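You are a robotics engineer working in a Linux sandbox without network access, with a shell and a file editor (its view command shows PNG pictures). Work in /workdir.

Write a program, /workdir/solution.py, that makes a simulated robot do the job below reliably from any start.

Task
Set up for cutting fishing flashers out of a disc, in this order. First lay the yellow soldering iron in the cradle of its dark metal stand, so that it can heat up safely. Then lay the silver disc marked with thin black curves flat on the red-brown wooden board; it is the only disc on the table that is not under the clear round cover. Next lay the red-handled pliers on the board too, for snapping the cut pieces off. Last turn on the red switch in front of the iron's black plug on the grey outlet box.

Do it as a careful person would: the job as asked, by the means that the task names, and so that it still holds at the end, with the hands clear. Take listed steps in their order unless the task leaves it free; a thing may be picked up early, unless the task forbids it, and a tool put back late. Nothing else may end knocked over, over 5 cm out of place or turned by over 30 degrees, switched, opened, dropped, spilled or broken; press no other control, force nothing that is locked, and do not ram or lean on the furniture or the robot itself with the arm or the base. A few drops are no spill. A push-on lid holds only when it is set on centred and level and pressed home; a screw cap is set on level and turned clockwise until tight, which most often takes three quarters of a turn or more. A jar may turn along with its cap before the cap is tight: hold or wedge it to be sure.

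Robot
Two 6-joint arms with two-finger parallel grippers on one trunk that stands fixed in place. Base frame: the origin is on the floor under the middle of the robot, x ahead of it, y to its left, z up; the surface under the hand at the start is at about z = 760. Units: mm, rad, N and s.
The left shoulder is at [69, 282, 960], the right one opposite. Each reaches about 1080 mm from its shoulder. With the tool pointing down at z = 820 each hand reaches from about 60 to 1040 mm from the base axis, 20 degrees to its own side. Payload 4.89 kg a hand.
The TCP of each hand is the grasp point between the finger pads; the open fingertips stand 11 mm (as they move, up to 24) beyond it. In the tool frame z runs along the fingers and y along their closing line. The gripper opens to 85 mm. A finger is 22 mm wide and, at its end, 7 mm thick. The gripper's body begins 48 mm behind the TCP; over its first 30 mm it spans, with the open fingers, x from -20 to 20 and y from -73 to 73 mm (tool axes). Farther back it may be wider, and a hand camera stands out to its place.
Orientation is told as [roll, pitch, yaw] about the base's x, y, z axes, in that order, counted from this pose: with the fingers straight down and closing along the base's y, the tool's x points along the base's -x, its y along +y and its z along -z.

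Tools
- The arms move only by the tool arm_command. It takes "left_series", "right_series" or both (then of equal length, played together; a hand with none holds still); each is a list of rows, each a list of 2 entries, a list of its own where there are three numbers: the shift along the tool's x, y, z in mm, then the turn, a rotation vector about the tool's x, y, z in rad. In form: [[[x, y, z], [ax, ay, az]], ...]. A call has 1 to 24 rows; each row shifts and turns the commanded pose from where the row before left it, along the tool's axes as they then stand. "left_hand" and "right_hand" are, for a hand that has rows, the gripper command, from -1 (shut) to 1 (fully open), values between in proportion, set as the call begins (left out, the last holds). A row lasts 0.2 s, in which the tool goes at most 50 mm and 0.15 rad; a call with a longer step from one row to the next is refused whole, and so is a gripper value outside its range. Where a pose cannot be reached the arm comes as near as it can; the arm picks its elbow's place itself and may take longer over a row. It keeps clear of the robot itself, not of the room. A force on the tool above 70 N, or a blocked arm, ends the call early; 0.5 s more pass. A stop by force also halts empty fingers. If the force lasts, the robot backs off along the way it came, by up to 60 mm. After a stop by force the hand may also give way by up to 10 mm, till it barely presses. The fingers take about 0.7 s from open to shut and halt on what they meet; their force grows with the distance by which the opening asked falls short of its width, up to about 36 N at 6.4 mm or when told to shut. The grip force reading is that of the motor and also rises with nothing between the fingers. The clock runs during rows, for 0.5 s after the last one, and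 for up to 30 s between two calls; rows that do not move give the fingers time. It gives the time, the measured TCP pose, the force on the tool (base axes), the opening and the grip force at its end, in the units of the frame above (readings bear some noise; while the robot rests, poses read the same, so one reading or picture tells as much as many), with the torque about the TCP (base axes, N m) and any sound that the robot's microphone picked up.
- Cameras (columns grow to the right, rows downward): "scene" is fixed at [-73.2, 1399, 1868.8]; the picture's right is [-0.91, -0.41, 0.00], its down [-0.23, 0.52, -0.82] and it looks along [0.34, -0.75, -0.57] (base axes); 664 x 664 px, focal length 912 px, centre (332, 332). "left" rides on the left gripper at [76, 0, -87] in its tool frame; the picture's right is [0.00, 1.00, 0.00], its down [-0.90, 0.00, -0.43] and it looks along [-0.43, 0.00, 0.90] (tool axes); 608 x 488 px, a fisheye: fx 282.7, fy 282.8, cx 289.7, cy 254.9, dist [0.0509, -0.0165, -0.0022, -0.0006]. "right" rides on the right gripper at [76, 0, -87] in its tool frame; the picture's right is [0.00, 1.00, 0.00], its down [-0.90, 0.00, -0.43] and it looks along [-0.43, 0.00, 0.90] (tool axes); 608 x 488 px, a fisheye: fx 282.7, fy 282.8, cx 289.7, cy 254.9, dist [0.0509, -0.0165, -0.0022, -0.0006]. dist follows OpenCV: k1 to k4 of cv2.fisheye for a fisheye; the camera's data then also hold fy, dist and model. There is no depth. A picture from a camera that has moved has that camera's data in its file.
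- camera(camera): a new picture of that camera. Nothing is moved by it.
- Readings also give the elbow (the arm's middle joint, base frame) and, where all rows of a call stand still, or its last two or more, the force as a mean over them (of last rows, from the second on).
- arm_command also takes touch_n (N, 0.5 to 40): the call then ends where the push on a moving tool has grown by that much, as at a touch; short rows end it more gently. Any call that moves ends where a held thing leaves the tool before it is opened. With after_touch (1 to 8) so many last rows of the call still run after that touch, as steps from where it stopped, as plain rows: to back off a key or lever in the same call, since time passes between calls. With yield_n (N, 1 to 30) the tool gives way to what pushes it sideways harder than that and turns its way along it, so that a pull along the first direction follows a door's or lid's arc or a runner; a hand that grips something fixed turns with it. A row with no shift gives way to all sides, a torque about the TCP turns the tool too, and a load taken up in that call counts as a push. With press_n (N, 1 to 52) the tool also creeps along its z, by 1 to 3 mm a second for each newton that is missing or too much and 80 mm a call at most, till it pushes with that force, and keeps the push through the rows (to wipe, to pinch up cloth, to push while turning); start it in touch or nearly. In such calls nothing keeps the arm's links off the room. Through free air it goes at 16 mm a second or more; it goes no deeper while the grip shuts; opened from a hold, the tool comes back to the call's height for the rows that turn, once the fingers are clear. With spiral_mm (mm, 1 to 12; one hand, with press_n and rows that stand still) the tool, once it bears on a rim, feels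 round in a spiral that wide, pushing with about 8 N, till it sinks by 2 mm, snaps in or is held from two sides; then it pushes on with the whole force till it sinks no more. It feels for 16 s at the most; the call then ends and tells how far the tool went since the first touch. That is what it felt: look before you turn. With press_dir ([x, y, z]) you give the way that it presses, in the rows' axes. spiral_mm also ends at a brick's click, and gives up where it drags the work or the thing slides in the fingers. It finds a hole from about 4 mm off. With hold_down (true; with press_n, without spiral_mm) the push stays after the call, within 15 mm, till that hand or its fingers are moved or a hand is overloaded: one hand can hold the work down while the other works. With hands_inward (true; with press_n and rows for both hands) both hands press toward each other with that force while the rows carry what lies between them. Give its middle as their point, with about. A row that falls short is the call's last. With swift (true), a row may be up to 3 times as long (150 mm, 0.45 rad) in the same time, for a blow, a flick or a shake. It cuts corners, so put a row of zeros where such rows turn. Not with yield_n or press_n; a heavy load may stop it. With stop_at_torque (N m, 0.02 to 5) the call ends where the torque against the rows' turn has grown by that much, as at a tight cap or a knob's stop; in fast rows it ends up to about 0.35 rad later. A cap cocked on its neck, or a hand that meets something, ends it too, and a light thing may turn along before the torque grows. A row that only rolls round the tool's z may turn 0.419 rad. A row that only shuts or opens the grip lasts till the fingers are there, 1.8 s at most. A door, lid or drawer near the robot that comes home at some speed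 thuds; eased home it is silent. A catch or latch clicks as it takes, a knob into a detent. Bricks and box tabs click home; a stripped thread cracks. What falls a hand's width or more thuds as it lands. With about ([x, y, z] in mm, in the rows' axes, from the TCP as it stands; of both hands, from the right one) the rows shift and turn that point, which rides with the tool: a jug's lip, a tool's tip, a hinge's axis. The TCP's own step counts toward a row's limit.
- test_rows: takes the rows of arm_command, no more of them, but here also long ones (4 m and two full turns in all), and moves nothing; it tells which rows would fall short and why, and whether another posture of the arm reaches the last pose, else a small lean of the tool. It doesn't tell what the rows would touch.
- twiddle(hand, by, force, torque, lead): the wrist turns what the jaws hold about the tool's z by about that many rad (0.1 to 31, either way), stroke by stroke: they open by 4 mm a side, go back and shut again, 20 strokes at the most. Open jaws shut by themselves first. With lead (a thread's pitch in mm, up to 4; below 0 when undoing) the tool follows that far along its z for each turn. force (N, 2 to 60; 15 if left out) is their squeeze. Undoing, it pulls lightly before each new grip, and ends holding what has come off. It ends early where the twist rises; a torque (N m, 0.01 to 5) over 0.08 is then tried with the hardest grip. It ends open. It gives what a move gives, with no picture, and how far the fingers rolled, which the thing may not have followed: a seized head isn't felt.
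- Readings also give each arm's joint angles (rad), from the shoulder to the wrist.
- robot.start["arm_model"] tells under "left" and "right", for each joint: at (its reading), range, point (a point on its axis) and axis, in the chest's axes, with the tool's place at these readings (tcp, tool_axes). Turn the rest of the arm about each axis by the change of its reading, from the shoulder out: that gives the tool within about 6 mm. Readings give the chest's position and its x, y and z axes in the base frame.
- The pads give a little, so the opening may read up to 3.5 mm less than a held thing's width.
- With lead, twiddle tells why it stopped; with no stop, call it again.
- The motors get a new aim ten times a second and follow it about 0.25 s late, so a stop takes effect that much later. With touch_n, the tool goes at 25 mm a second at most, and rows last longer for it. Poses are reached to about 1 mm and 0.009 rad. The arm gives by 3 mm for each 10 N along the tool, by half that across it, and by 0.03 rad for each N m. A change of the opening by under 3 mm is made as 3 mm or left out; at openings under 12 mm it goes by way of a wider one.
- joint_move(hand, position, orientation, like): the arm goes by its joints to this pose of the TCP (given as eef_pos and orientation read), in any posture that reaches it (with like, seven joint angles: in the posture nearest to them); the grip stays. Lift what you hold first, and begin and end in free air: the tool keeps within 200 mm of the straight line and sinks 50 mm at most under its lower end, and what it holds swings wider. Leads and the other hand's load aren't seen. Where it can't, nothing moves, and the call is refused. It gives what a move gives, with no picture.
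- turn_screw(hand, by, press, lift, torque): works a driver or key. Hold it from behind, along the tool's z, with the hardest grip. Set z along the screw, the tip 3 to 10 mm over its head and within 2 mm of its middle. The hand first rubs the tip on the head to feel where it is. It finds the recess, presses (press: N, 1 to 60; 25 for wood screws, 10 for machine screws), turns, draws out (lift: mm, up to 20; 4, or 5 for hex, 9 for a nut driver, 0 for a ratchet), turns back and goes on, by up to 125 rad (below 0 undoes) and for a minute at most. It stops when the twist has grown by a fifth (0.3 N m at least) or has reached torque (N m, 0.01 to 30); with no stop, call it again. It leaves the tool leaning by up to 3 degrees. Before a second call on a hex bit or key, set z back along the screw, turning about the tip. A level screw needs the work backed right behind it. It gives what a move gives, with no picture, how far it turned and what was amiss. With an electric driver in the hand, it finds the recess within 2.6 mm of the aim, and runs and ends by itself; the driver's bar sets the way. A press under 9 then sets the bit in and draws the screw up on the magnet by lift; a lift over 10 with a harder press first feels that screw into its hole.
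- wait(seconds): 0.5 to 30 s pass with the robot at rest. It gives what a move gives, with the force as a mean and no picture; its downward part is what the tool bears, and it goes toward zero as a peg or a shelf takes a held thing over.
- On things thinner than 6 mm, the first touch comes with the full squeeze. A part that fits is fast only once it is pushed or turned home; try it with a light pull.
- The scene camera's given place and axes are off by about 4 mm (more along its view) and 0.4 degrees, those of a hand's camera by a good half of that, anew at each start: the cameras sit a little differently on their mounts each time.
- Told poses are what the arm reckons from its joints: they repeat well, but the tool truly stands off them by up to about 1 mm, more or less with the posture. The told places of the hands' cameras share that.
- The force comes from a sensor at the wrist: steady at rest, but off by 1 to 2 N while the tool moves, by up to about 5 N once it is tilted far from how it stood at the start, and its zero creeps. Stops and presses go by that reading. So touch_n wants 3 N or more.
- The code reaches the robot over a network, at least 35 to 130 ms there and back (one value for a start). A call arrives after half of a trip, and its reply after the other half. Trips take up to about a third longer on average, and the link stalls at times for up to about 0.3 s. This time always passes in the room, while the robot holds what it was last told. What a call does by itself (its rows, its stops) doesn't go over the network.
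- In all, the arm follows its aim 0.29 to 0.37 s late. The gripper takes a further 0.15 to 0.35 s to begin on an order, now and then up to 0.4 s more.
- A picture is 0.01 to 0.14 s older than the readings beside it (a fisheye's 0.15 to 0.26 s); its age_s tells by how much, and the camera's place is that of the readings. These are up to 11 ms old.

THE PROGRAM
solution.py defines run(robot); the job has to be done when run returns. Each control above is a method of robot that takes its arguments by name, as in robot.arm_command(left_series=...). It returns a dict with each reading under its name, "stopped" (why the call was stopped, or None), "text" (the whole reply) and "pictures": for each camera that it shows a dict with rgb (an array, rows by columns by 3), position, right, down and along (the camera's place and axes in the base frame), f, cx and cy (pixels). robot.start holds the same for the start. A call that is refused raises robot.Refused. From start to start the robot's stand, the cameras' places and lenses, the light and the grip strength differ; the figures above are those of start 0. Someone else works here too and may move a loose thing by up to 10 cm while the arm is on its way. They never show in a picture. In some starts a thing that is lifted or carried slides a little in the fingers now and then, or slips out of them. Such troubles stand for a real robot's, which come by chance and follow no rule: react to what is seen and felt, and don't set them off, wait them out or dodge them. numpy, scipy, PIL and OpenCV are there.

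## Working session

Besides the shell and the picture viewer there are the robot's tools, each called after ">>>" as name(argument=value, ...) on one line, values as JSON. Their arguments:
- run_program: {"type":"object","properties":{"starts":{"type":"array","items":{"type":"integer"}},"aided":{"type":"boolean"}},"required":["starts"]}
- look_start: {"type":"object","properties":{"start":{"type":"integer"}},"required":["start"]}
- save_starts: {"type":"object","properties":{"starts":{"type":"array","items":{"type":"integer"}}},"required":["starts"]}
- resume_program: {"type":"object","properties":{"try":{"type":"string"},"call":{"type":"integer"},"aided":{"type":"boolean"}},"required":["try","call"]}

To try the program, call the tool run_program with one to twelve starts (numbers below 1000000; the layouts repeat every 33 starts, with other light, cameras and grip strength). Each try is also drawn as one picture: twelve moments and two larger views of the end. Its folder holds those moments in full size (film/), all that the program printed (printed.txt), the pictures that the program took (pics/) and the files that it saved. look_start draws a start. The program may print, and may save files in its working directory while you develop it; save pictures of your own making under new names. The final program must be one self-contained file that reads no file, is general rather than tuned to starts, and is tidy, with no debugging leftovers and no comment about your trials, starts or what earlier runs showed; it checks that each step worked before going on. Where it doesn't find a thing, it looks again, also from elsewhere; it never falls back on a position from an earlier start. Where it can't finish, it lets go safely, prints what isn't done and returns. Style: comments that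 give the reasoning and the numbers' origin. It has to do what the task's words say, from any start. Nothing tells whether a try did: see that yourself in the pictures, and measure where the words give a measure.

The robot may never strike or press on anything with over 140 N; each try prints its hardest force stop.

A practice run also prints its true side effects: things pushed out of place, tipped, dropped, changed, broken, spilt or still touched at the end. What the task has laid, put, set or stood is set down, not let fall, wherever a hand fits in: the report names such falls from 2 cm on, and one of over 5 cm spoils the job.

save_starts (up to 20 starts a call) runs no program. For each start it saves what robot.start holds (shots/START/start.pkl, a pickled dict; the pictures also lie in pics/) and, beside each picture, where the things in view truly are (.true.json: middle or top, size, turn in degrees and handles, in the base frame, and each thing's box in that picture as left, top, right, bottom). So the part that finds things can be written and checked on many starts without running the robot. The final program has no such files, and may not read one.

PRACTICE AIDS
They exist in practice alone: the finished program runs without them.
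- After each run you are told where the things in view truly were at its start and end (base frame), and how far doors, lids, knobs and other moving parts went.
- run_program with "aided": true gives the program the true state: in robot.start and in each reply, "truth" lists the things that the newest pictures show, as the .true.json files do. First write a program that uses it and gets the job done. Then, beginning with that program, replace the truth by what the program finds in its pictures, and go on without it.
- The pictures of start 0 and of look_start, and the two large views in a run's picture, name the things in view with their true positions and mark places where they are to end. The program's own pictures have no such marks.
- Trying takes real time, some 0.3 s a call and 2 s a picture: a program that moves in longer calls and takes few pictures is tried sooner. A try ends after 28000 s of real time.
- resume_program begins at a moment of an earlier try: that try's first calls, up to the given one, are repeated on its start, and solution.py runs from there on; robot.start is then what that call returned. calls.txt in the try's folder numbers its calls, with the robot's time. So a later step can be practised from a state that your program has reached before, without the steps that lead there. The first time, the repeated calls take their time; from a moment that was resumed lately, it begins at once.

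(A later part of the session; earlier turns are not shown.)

View /workdir/runs/033_start130/film.png

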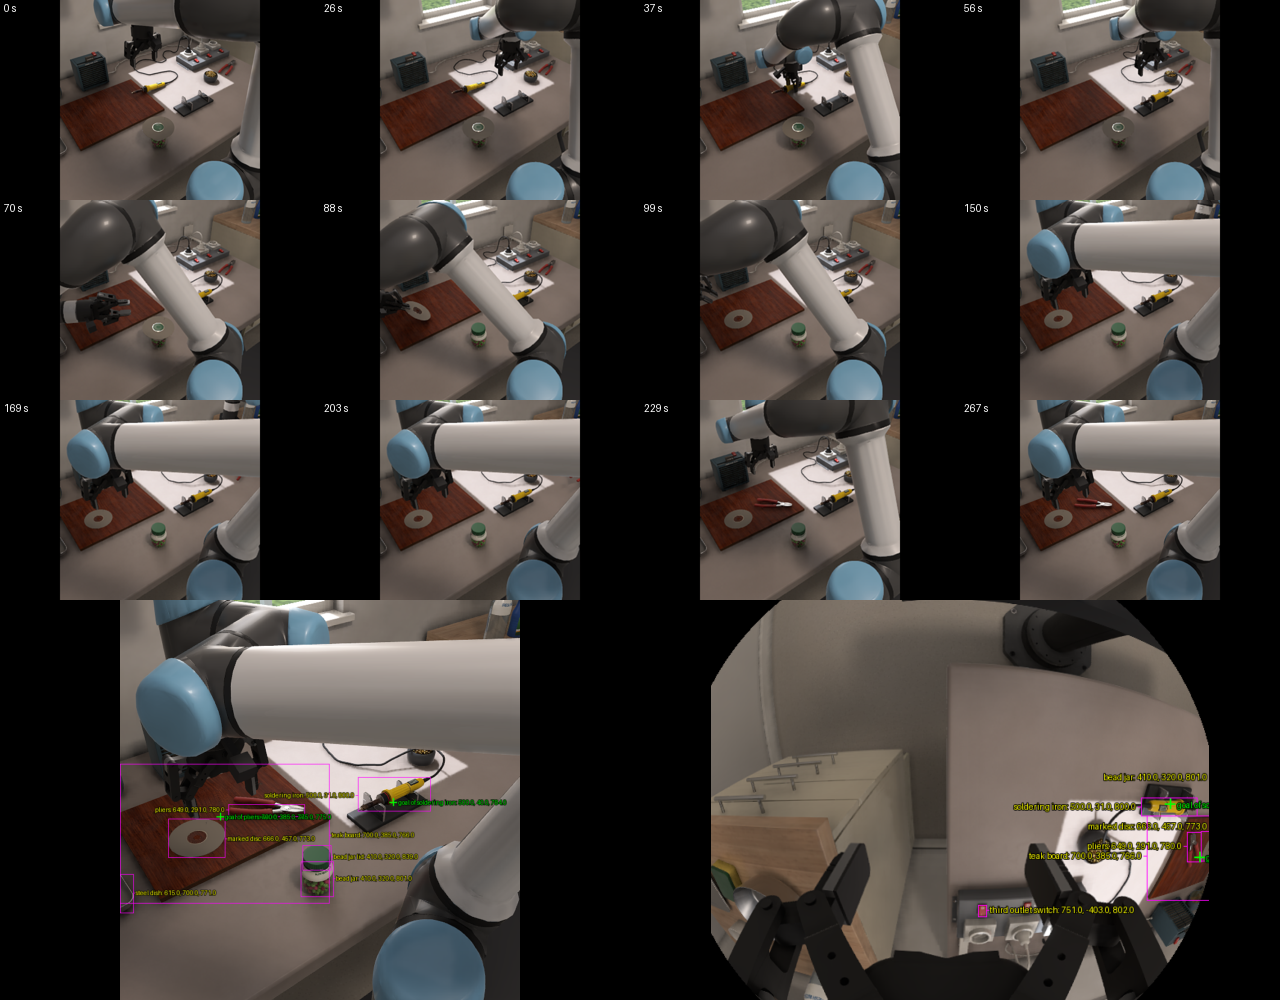

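View /workdir/runs/033_start128/film.png

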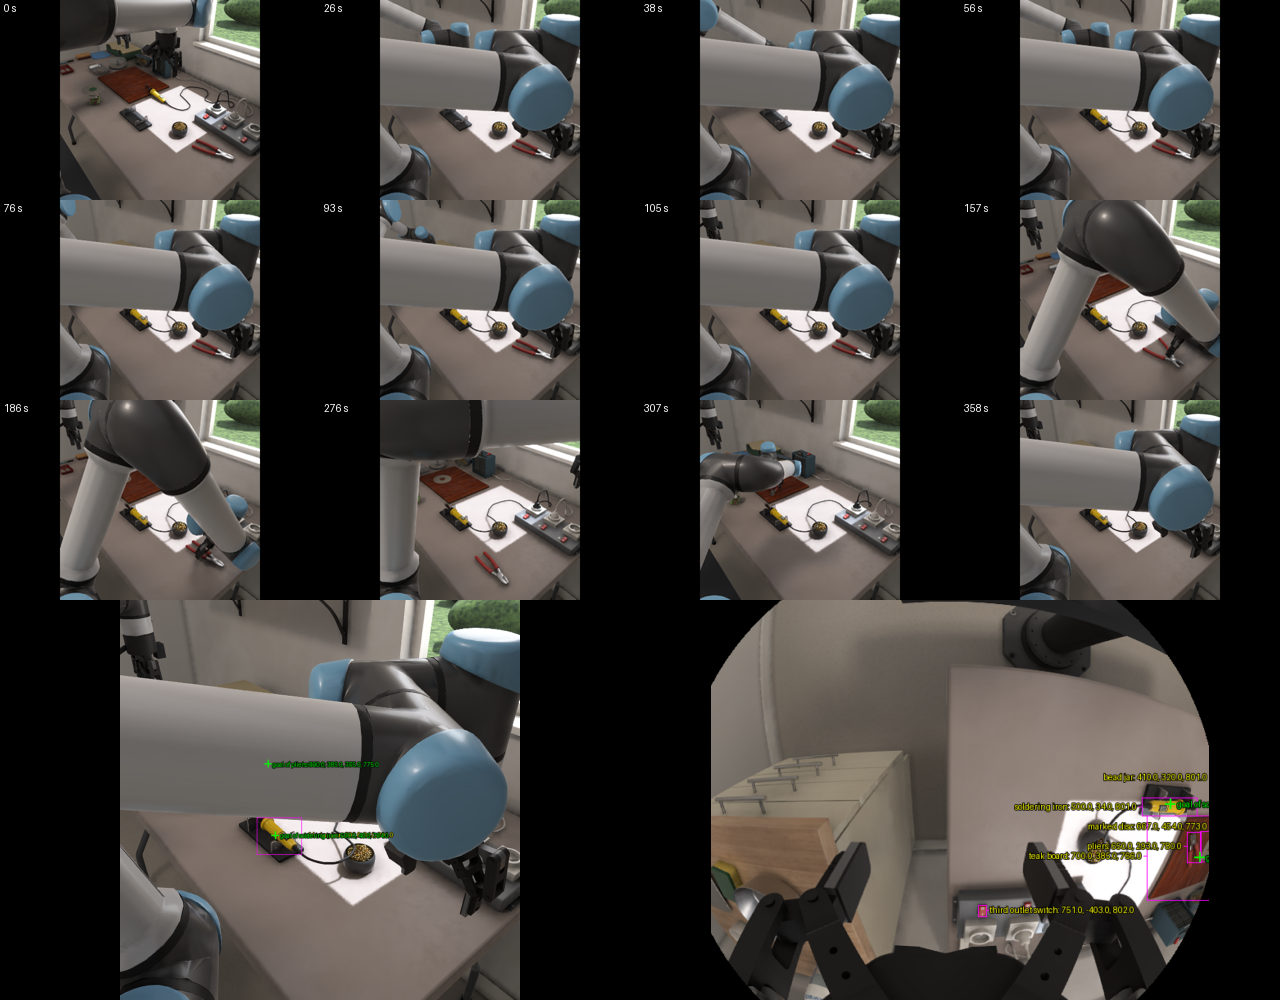

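```bash
cd /workdir && ls runs/033_start130/pics | grep png | tr '\n' ' '; echo; ls runs/033_start128/pics | grep png | tr '\n' ' '; python3 - <<'E'
import glob,cv2,numpy as np,os
for n in (130,128):
    fs=[f for f in sorted(glob.glob(f'/workdir/runs/033_start{n}/pics/*right.png'))][3:15]
    ims=[]
    for f in fs:
        im=cv2.resize(cv2.imread(f),(380,305))
        cv2.putText(im,os.path.basename(f),(5,18),0,0.6,(0,255,255),2)
        ims.append(im)
    while len(ims)%4: ims.append(np.zeros_like(ims[0]))
    cv2.imwrite(f'/workdir/out/sheet033_{n}.png',np.vstack([np.hstack(ims[i:i+4]) for i in range(0,len(ims),4)]))
E
```

```text
000_left.png 000_right.png 000_scene.png 003_left.png 006_left.png 009_left.png 013_left.png 017_left.png 022_left.png 025_left.png 030_left.png 040_left.png 043_left.png 047_left.png 053_left.png 056_left.png 065_left.png 076_left.png 079_left.png 083_right.png 085_right.png 089_right.png 094_right.png 097_right.png 104_right.png 108_right.png 112_right.png 115_right.png 121_right.png 125_right.png 127_right.png 134_right.png 144_left.png 148_left.png 151_left.png 156_right.png 
000_left.png 000_right.png 000_scene.png 003_left.png 006_left.png 009_left.png 013_left.png 017_left.png 022_left.png 025_left.png 030_left.png 040_left.png 043_left.png 047_left.png 053_left.png 056_left.png 065_left.png 076_left.png 079_left.png 083_right.png 085_right.png 089_right.png 094_right.png 096_right.png 104_right.png 108_right.png 110_right.png 117_right.png 122_right.png 125_right.png 135_left.png 139_right.png 143_right.png 146_right.png 148_right.png 150_right.png 154_right.png 158_right.png 160_right.png 167_right.png 177_left.png 180_left.png 184_left.png 188_right.png 
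```

View /workdir/out/sheet033_130.png

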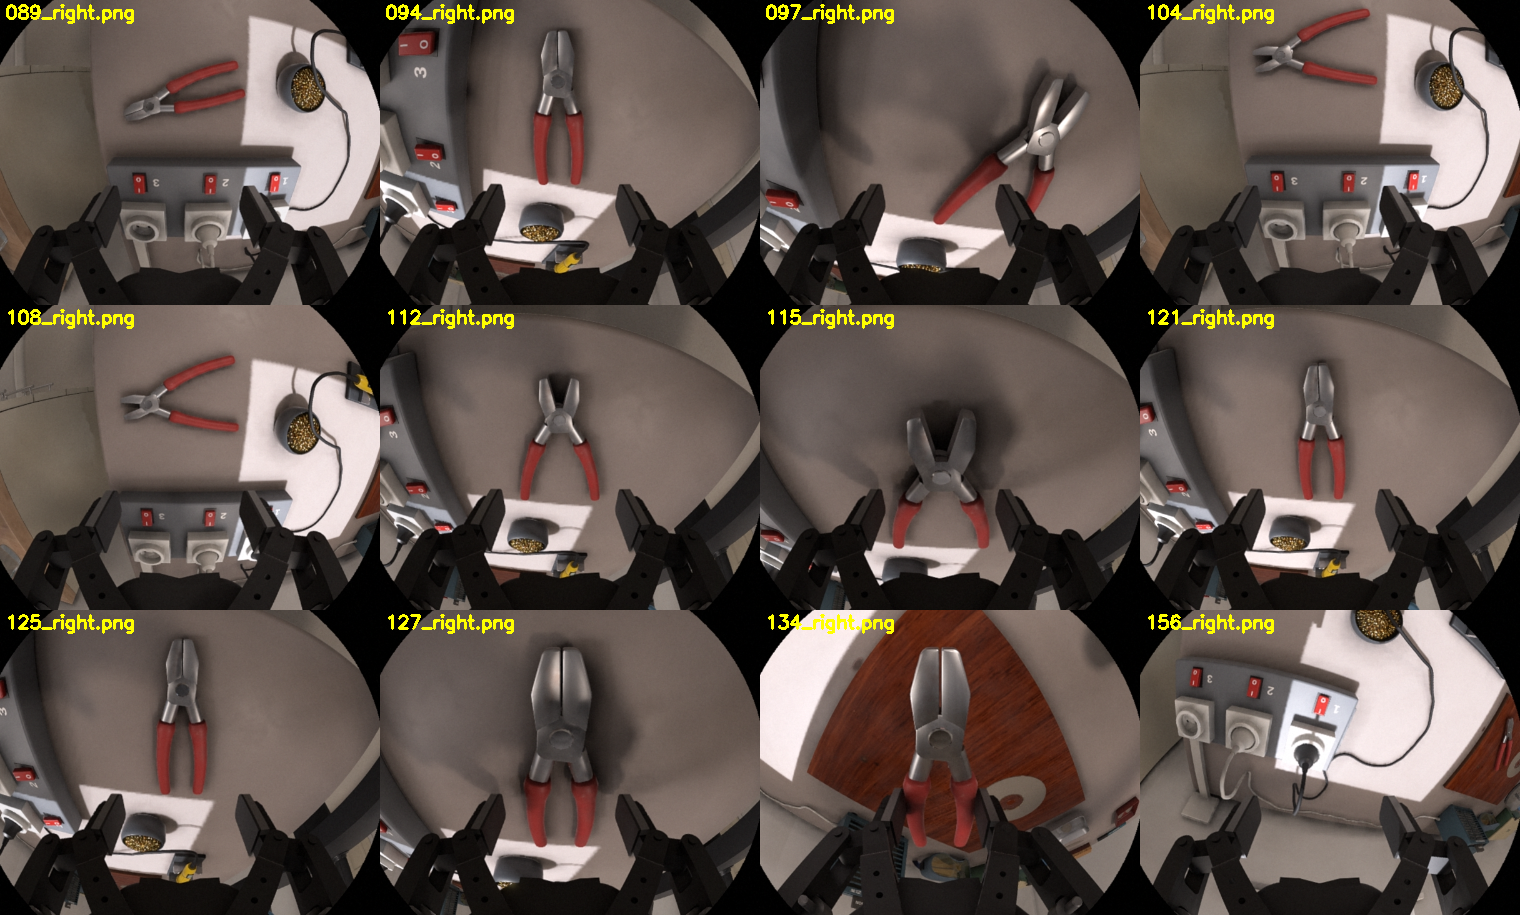

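View /workdir/out/sheet033_128.png

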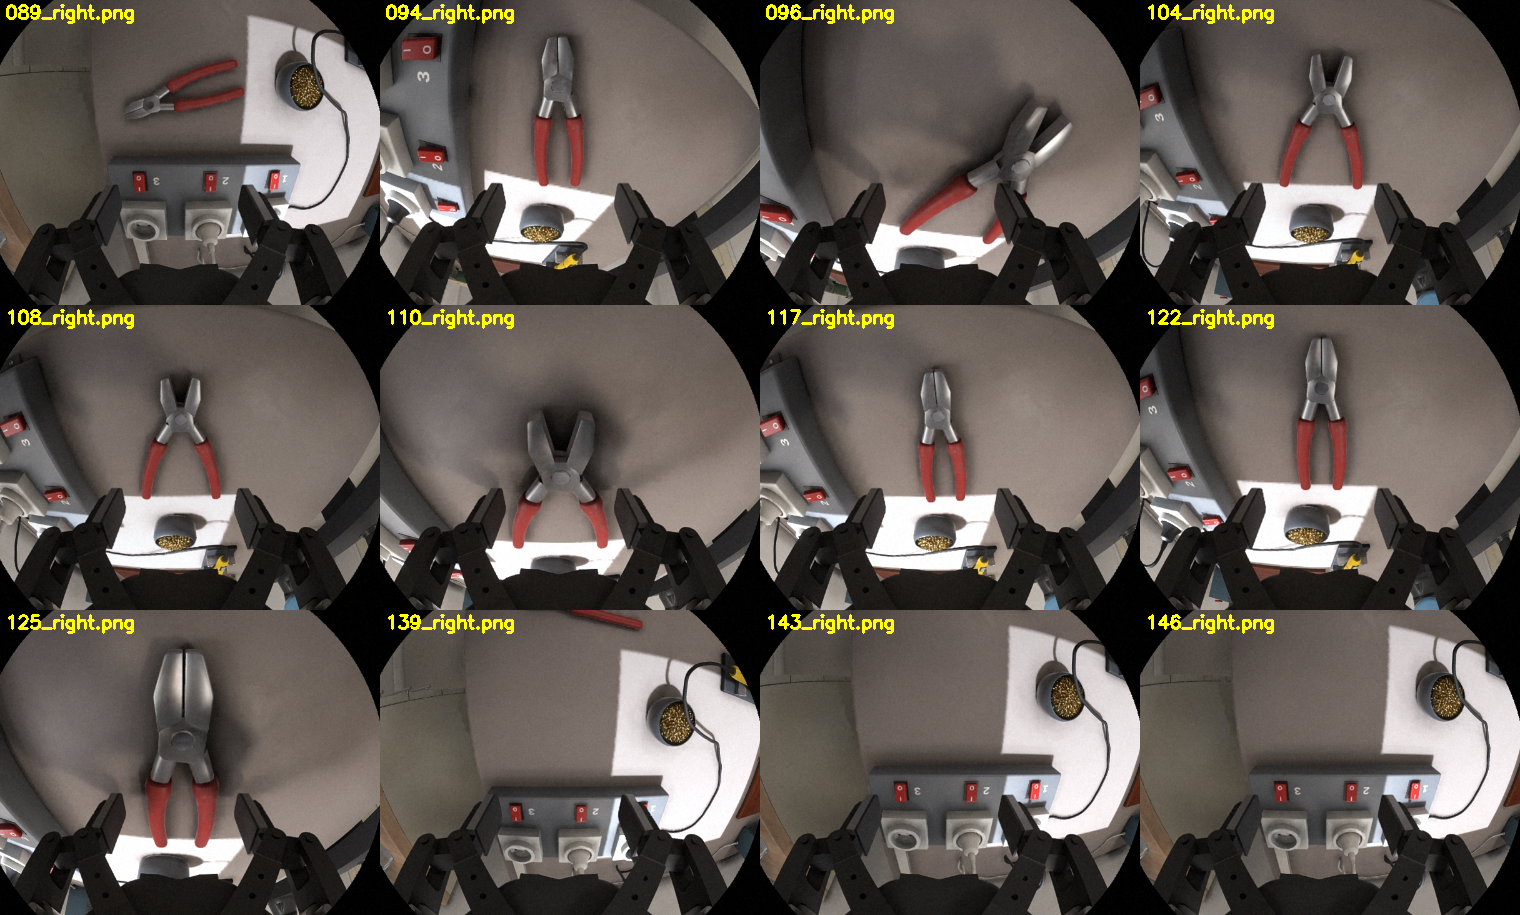

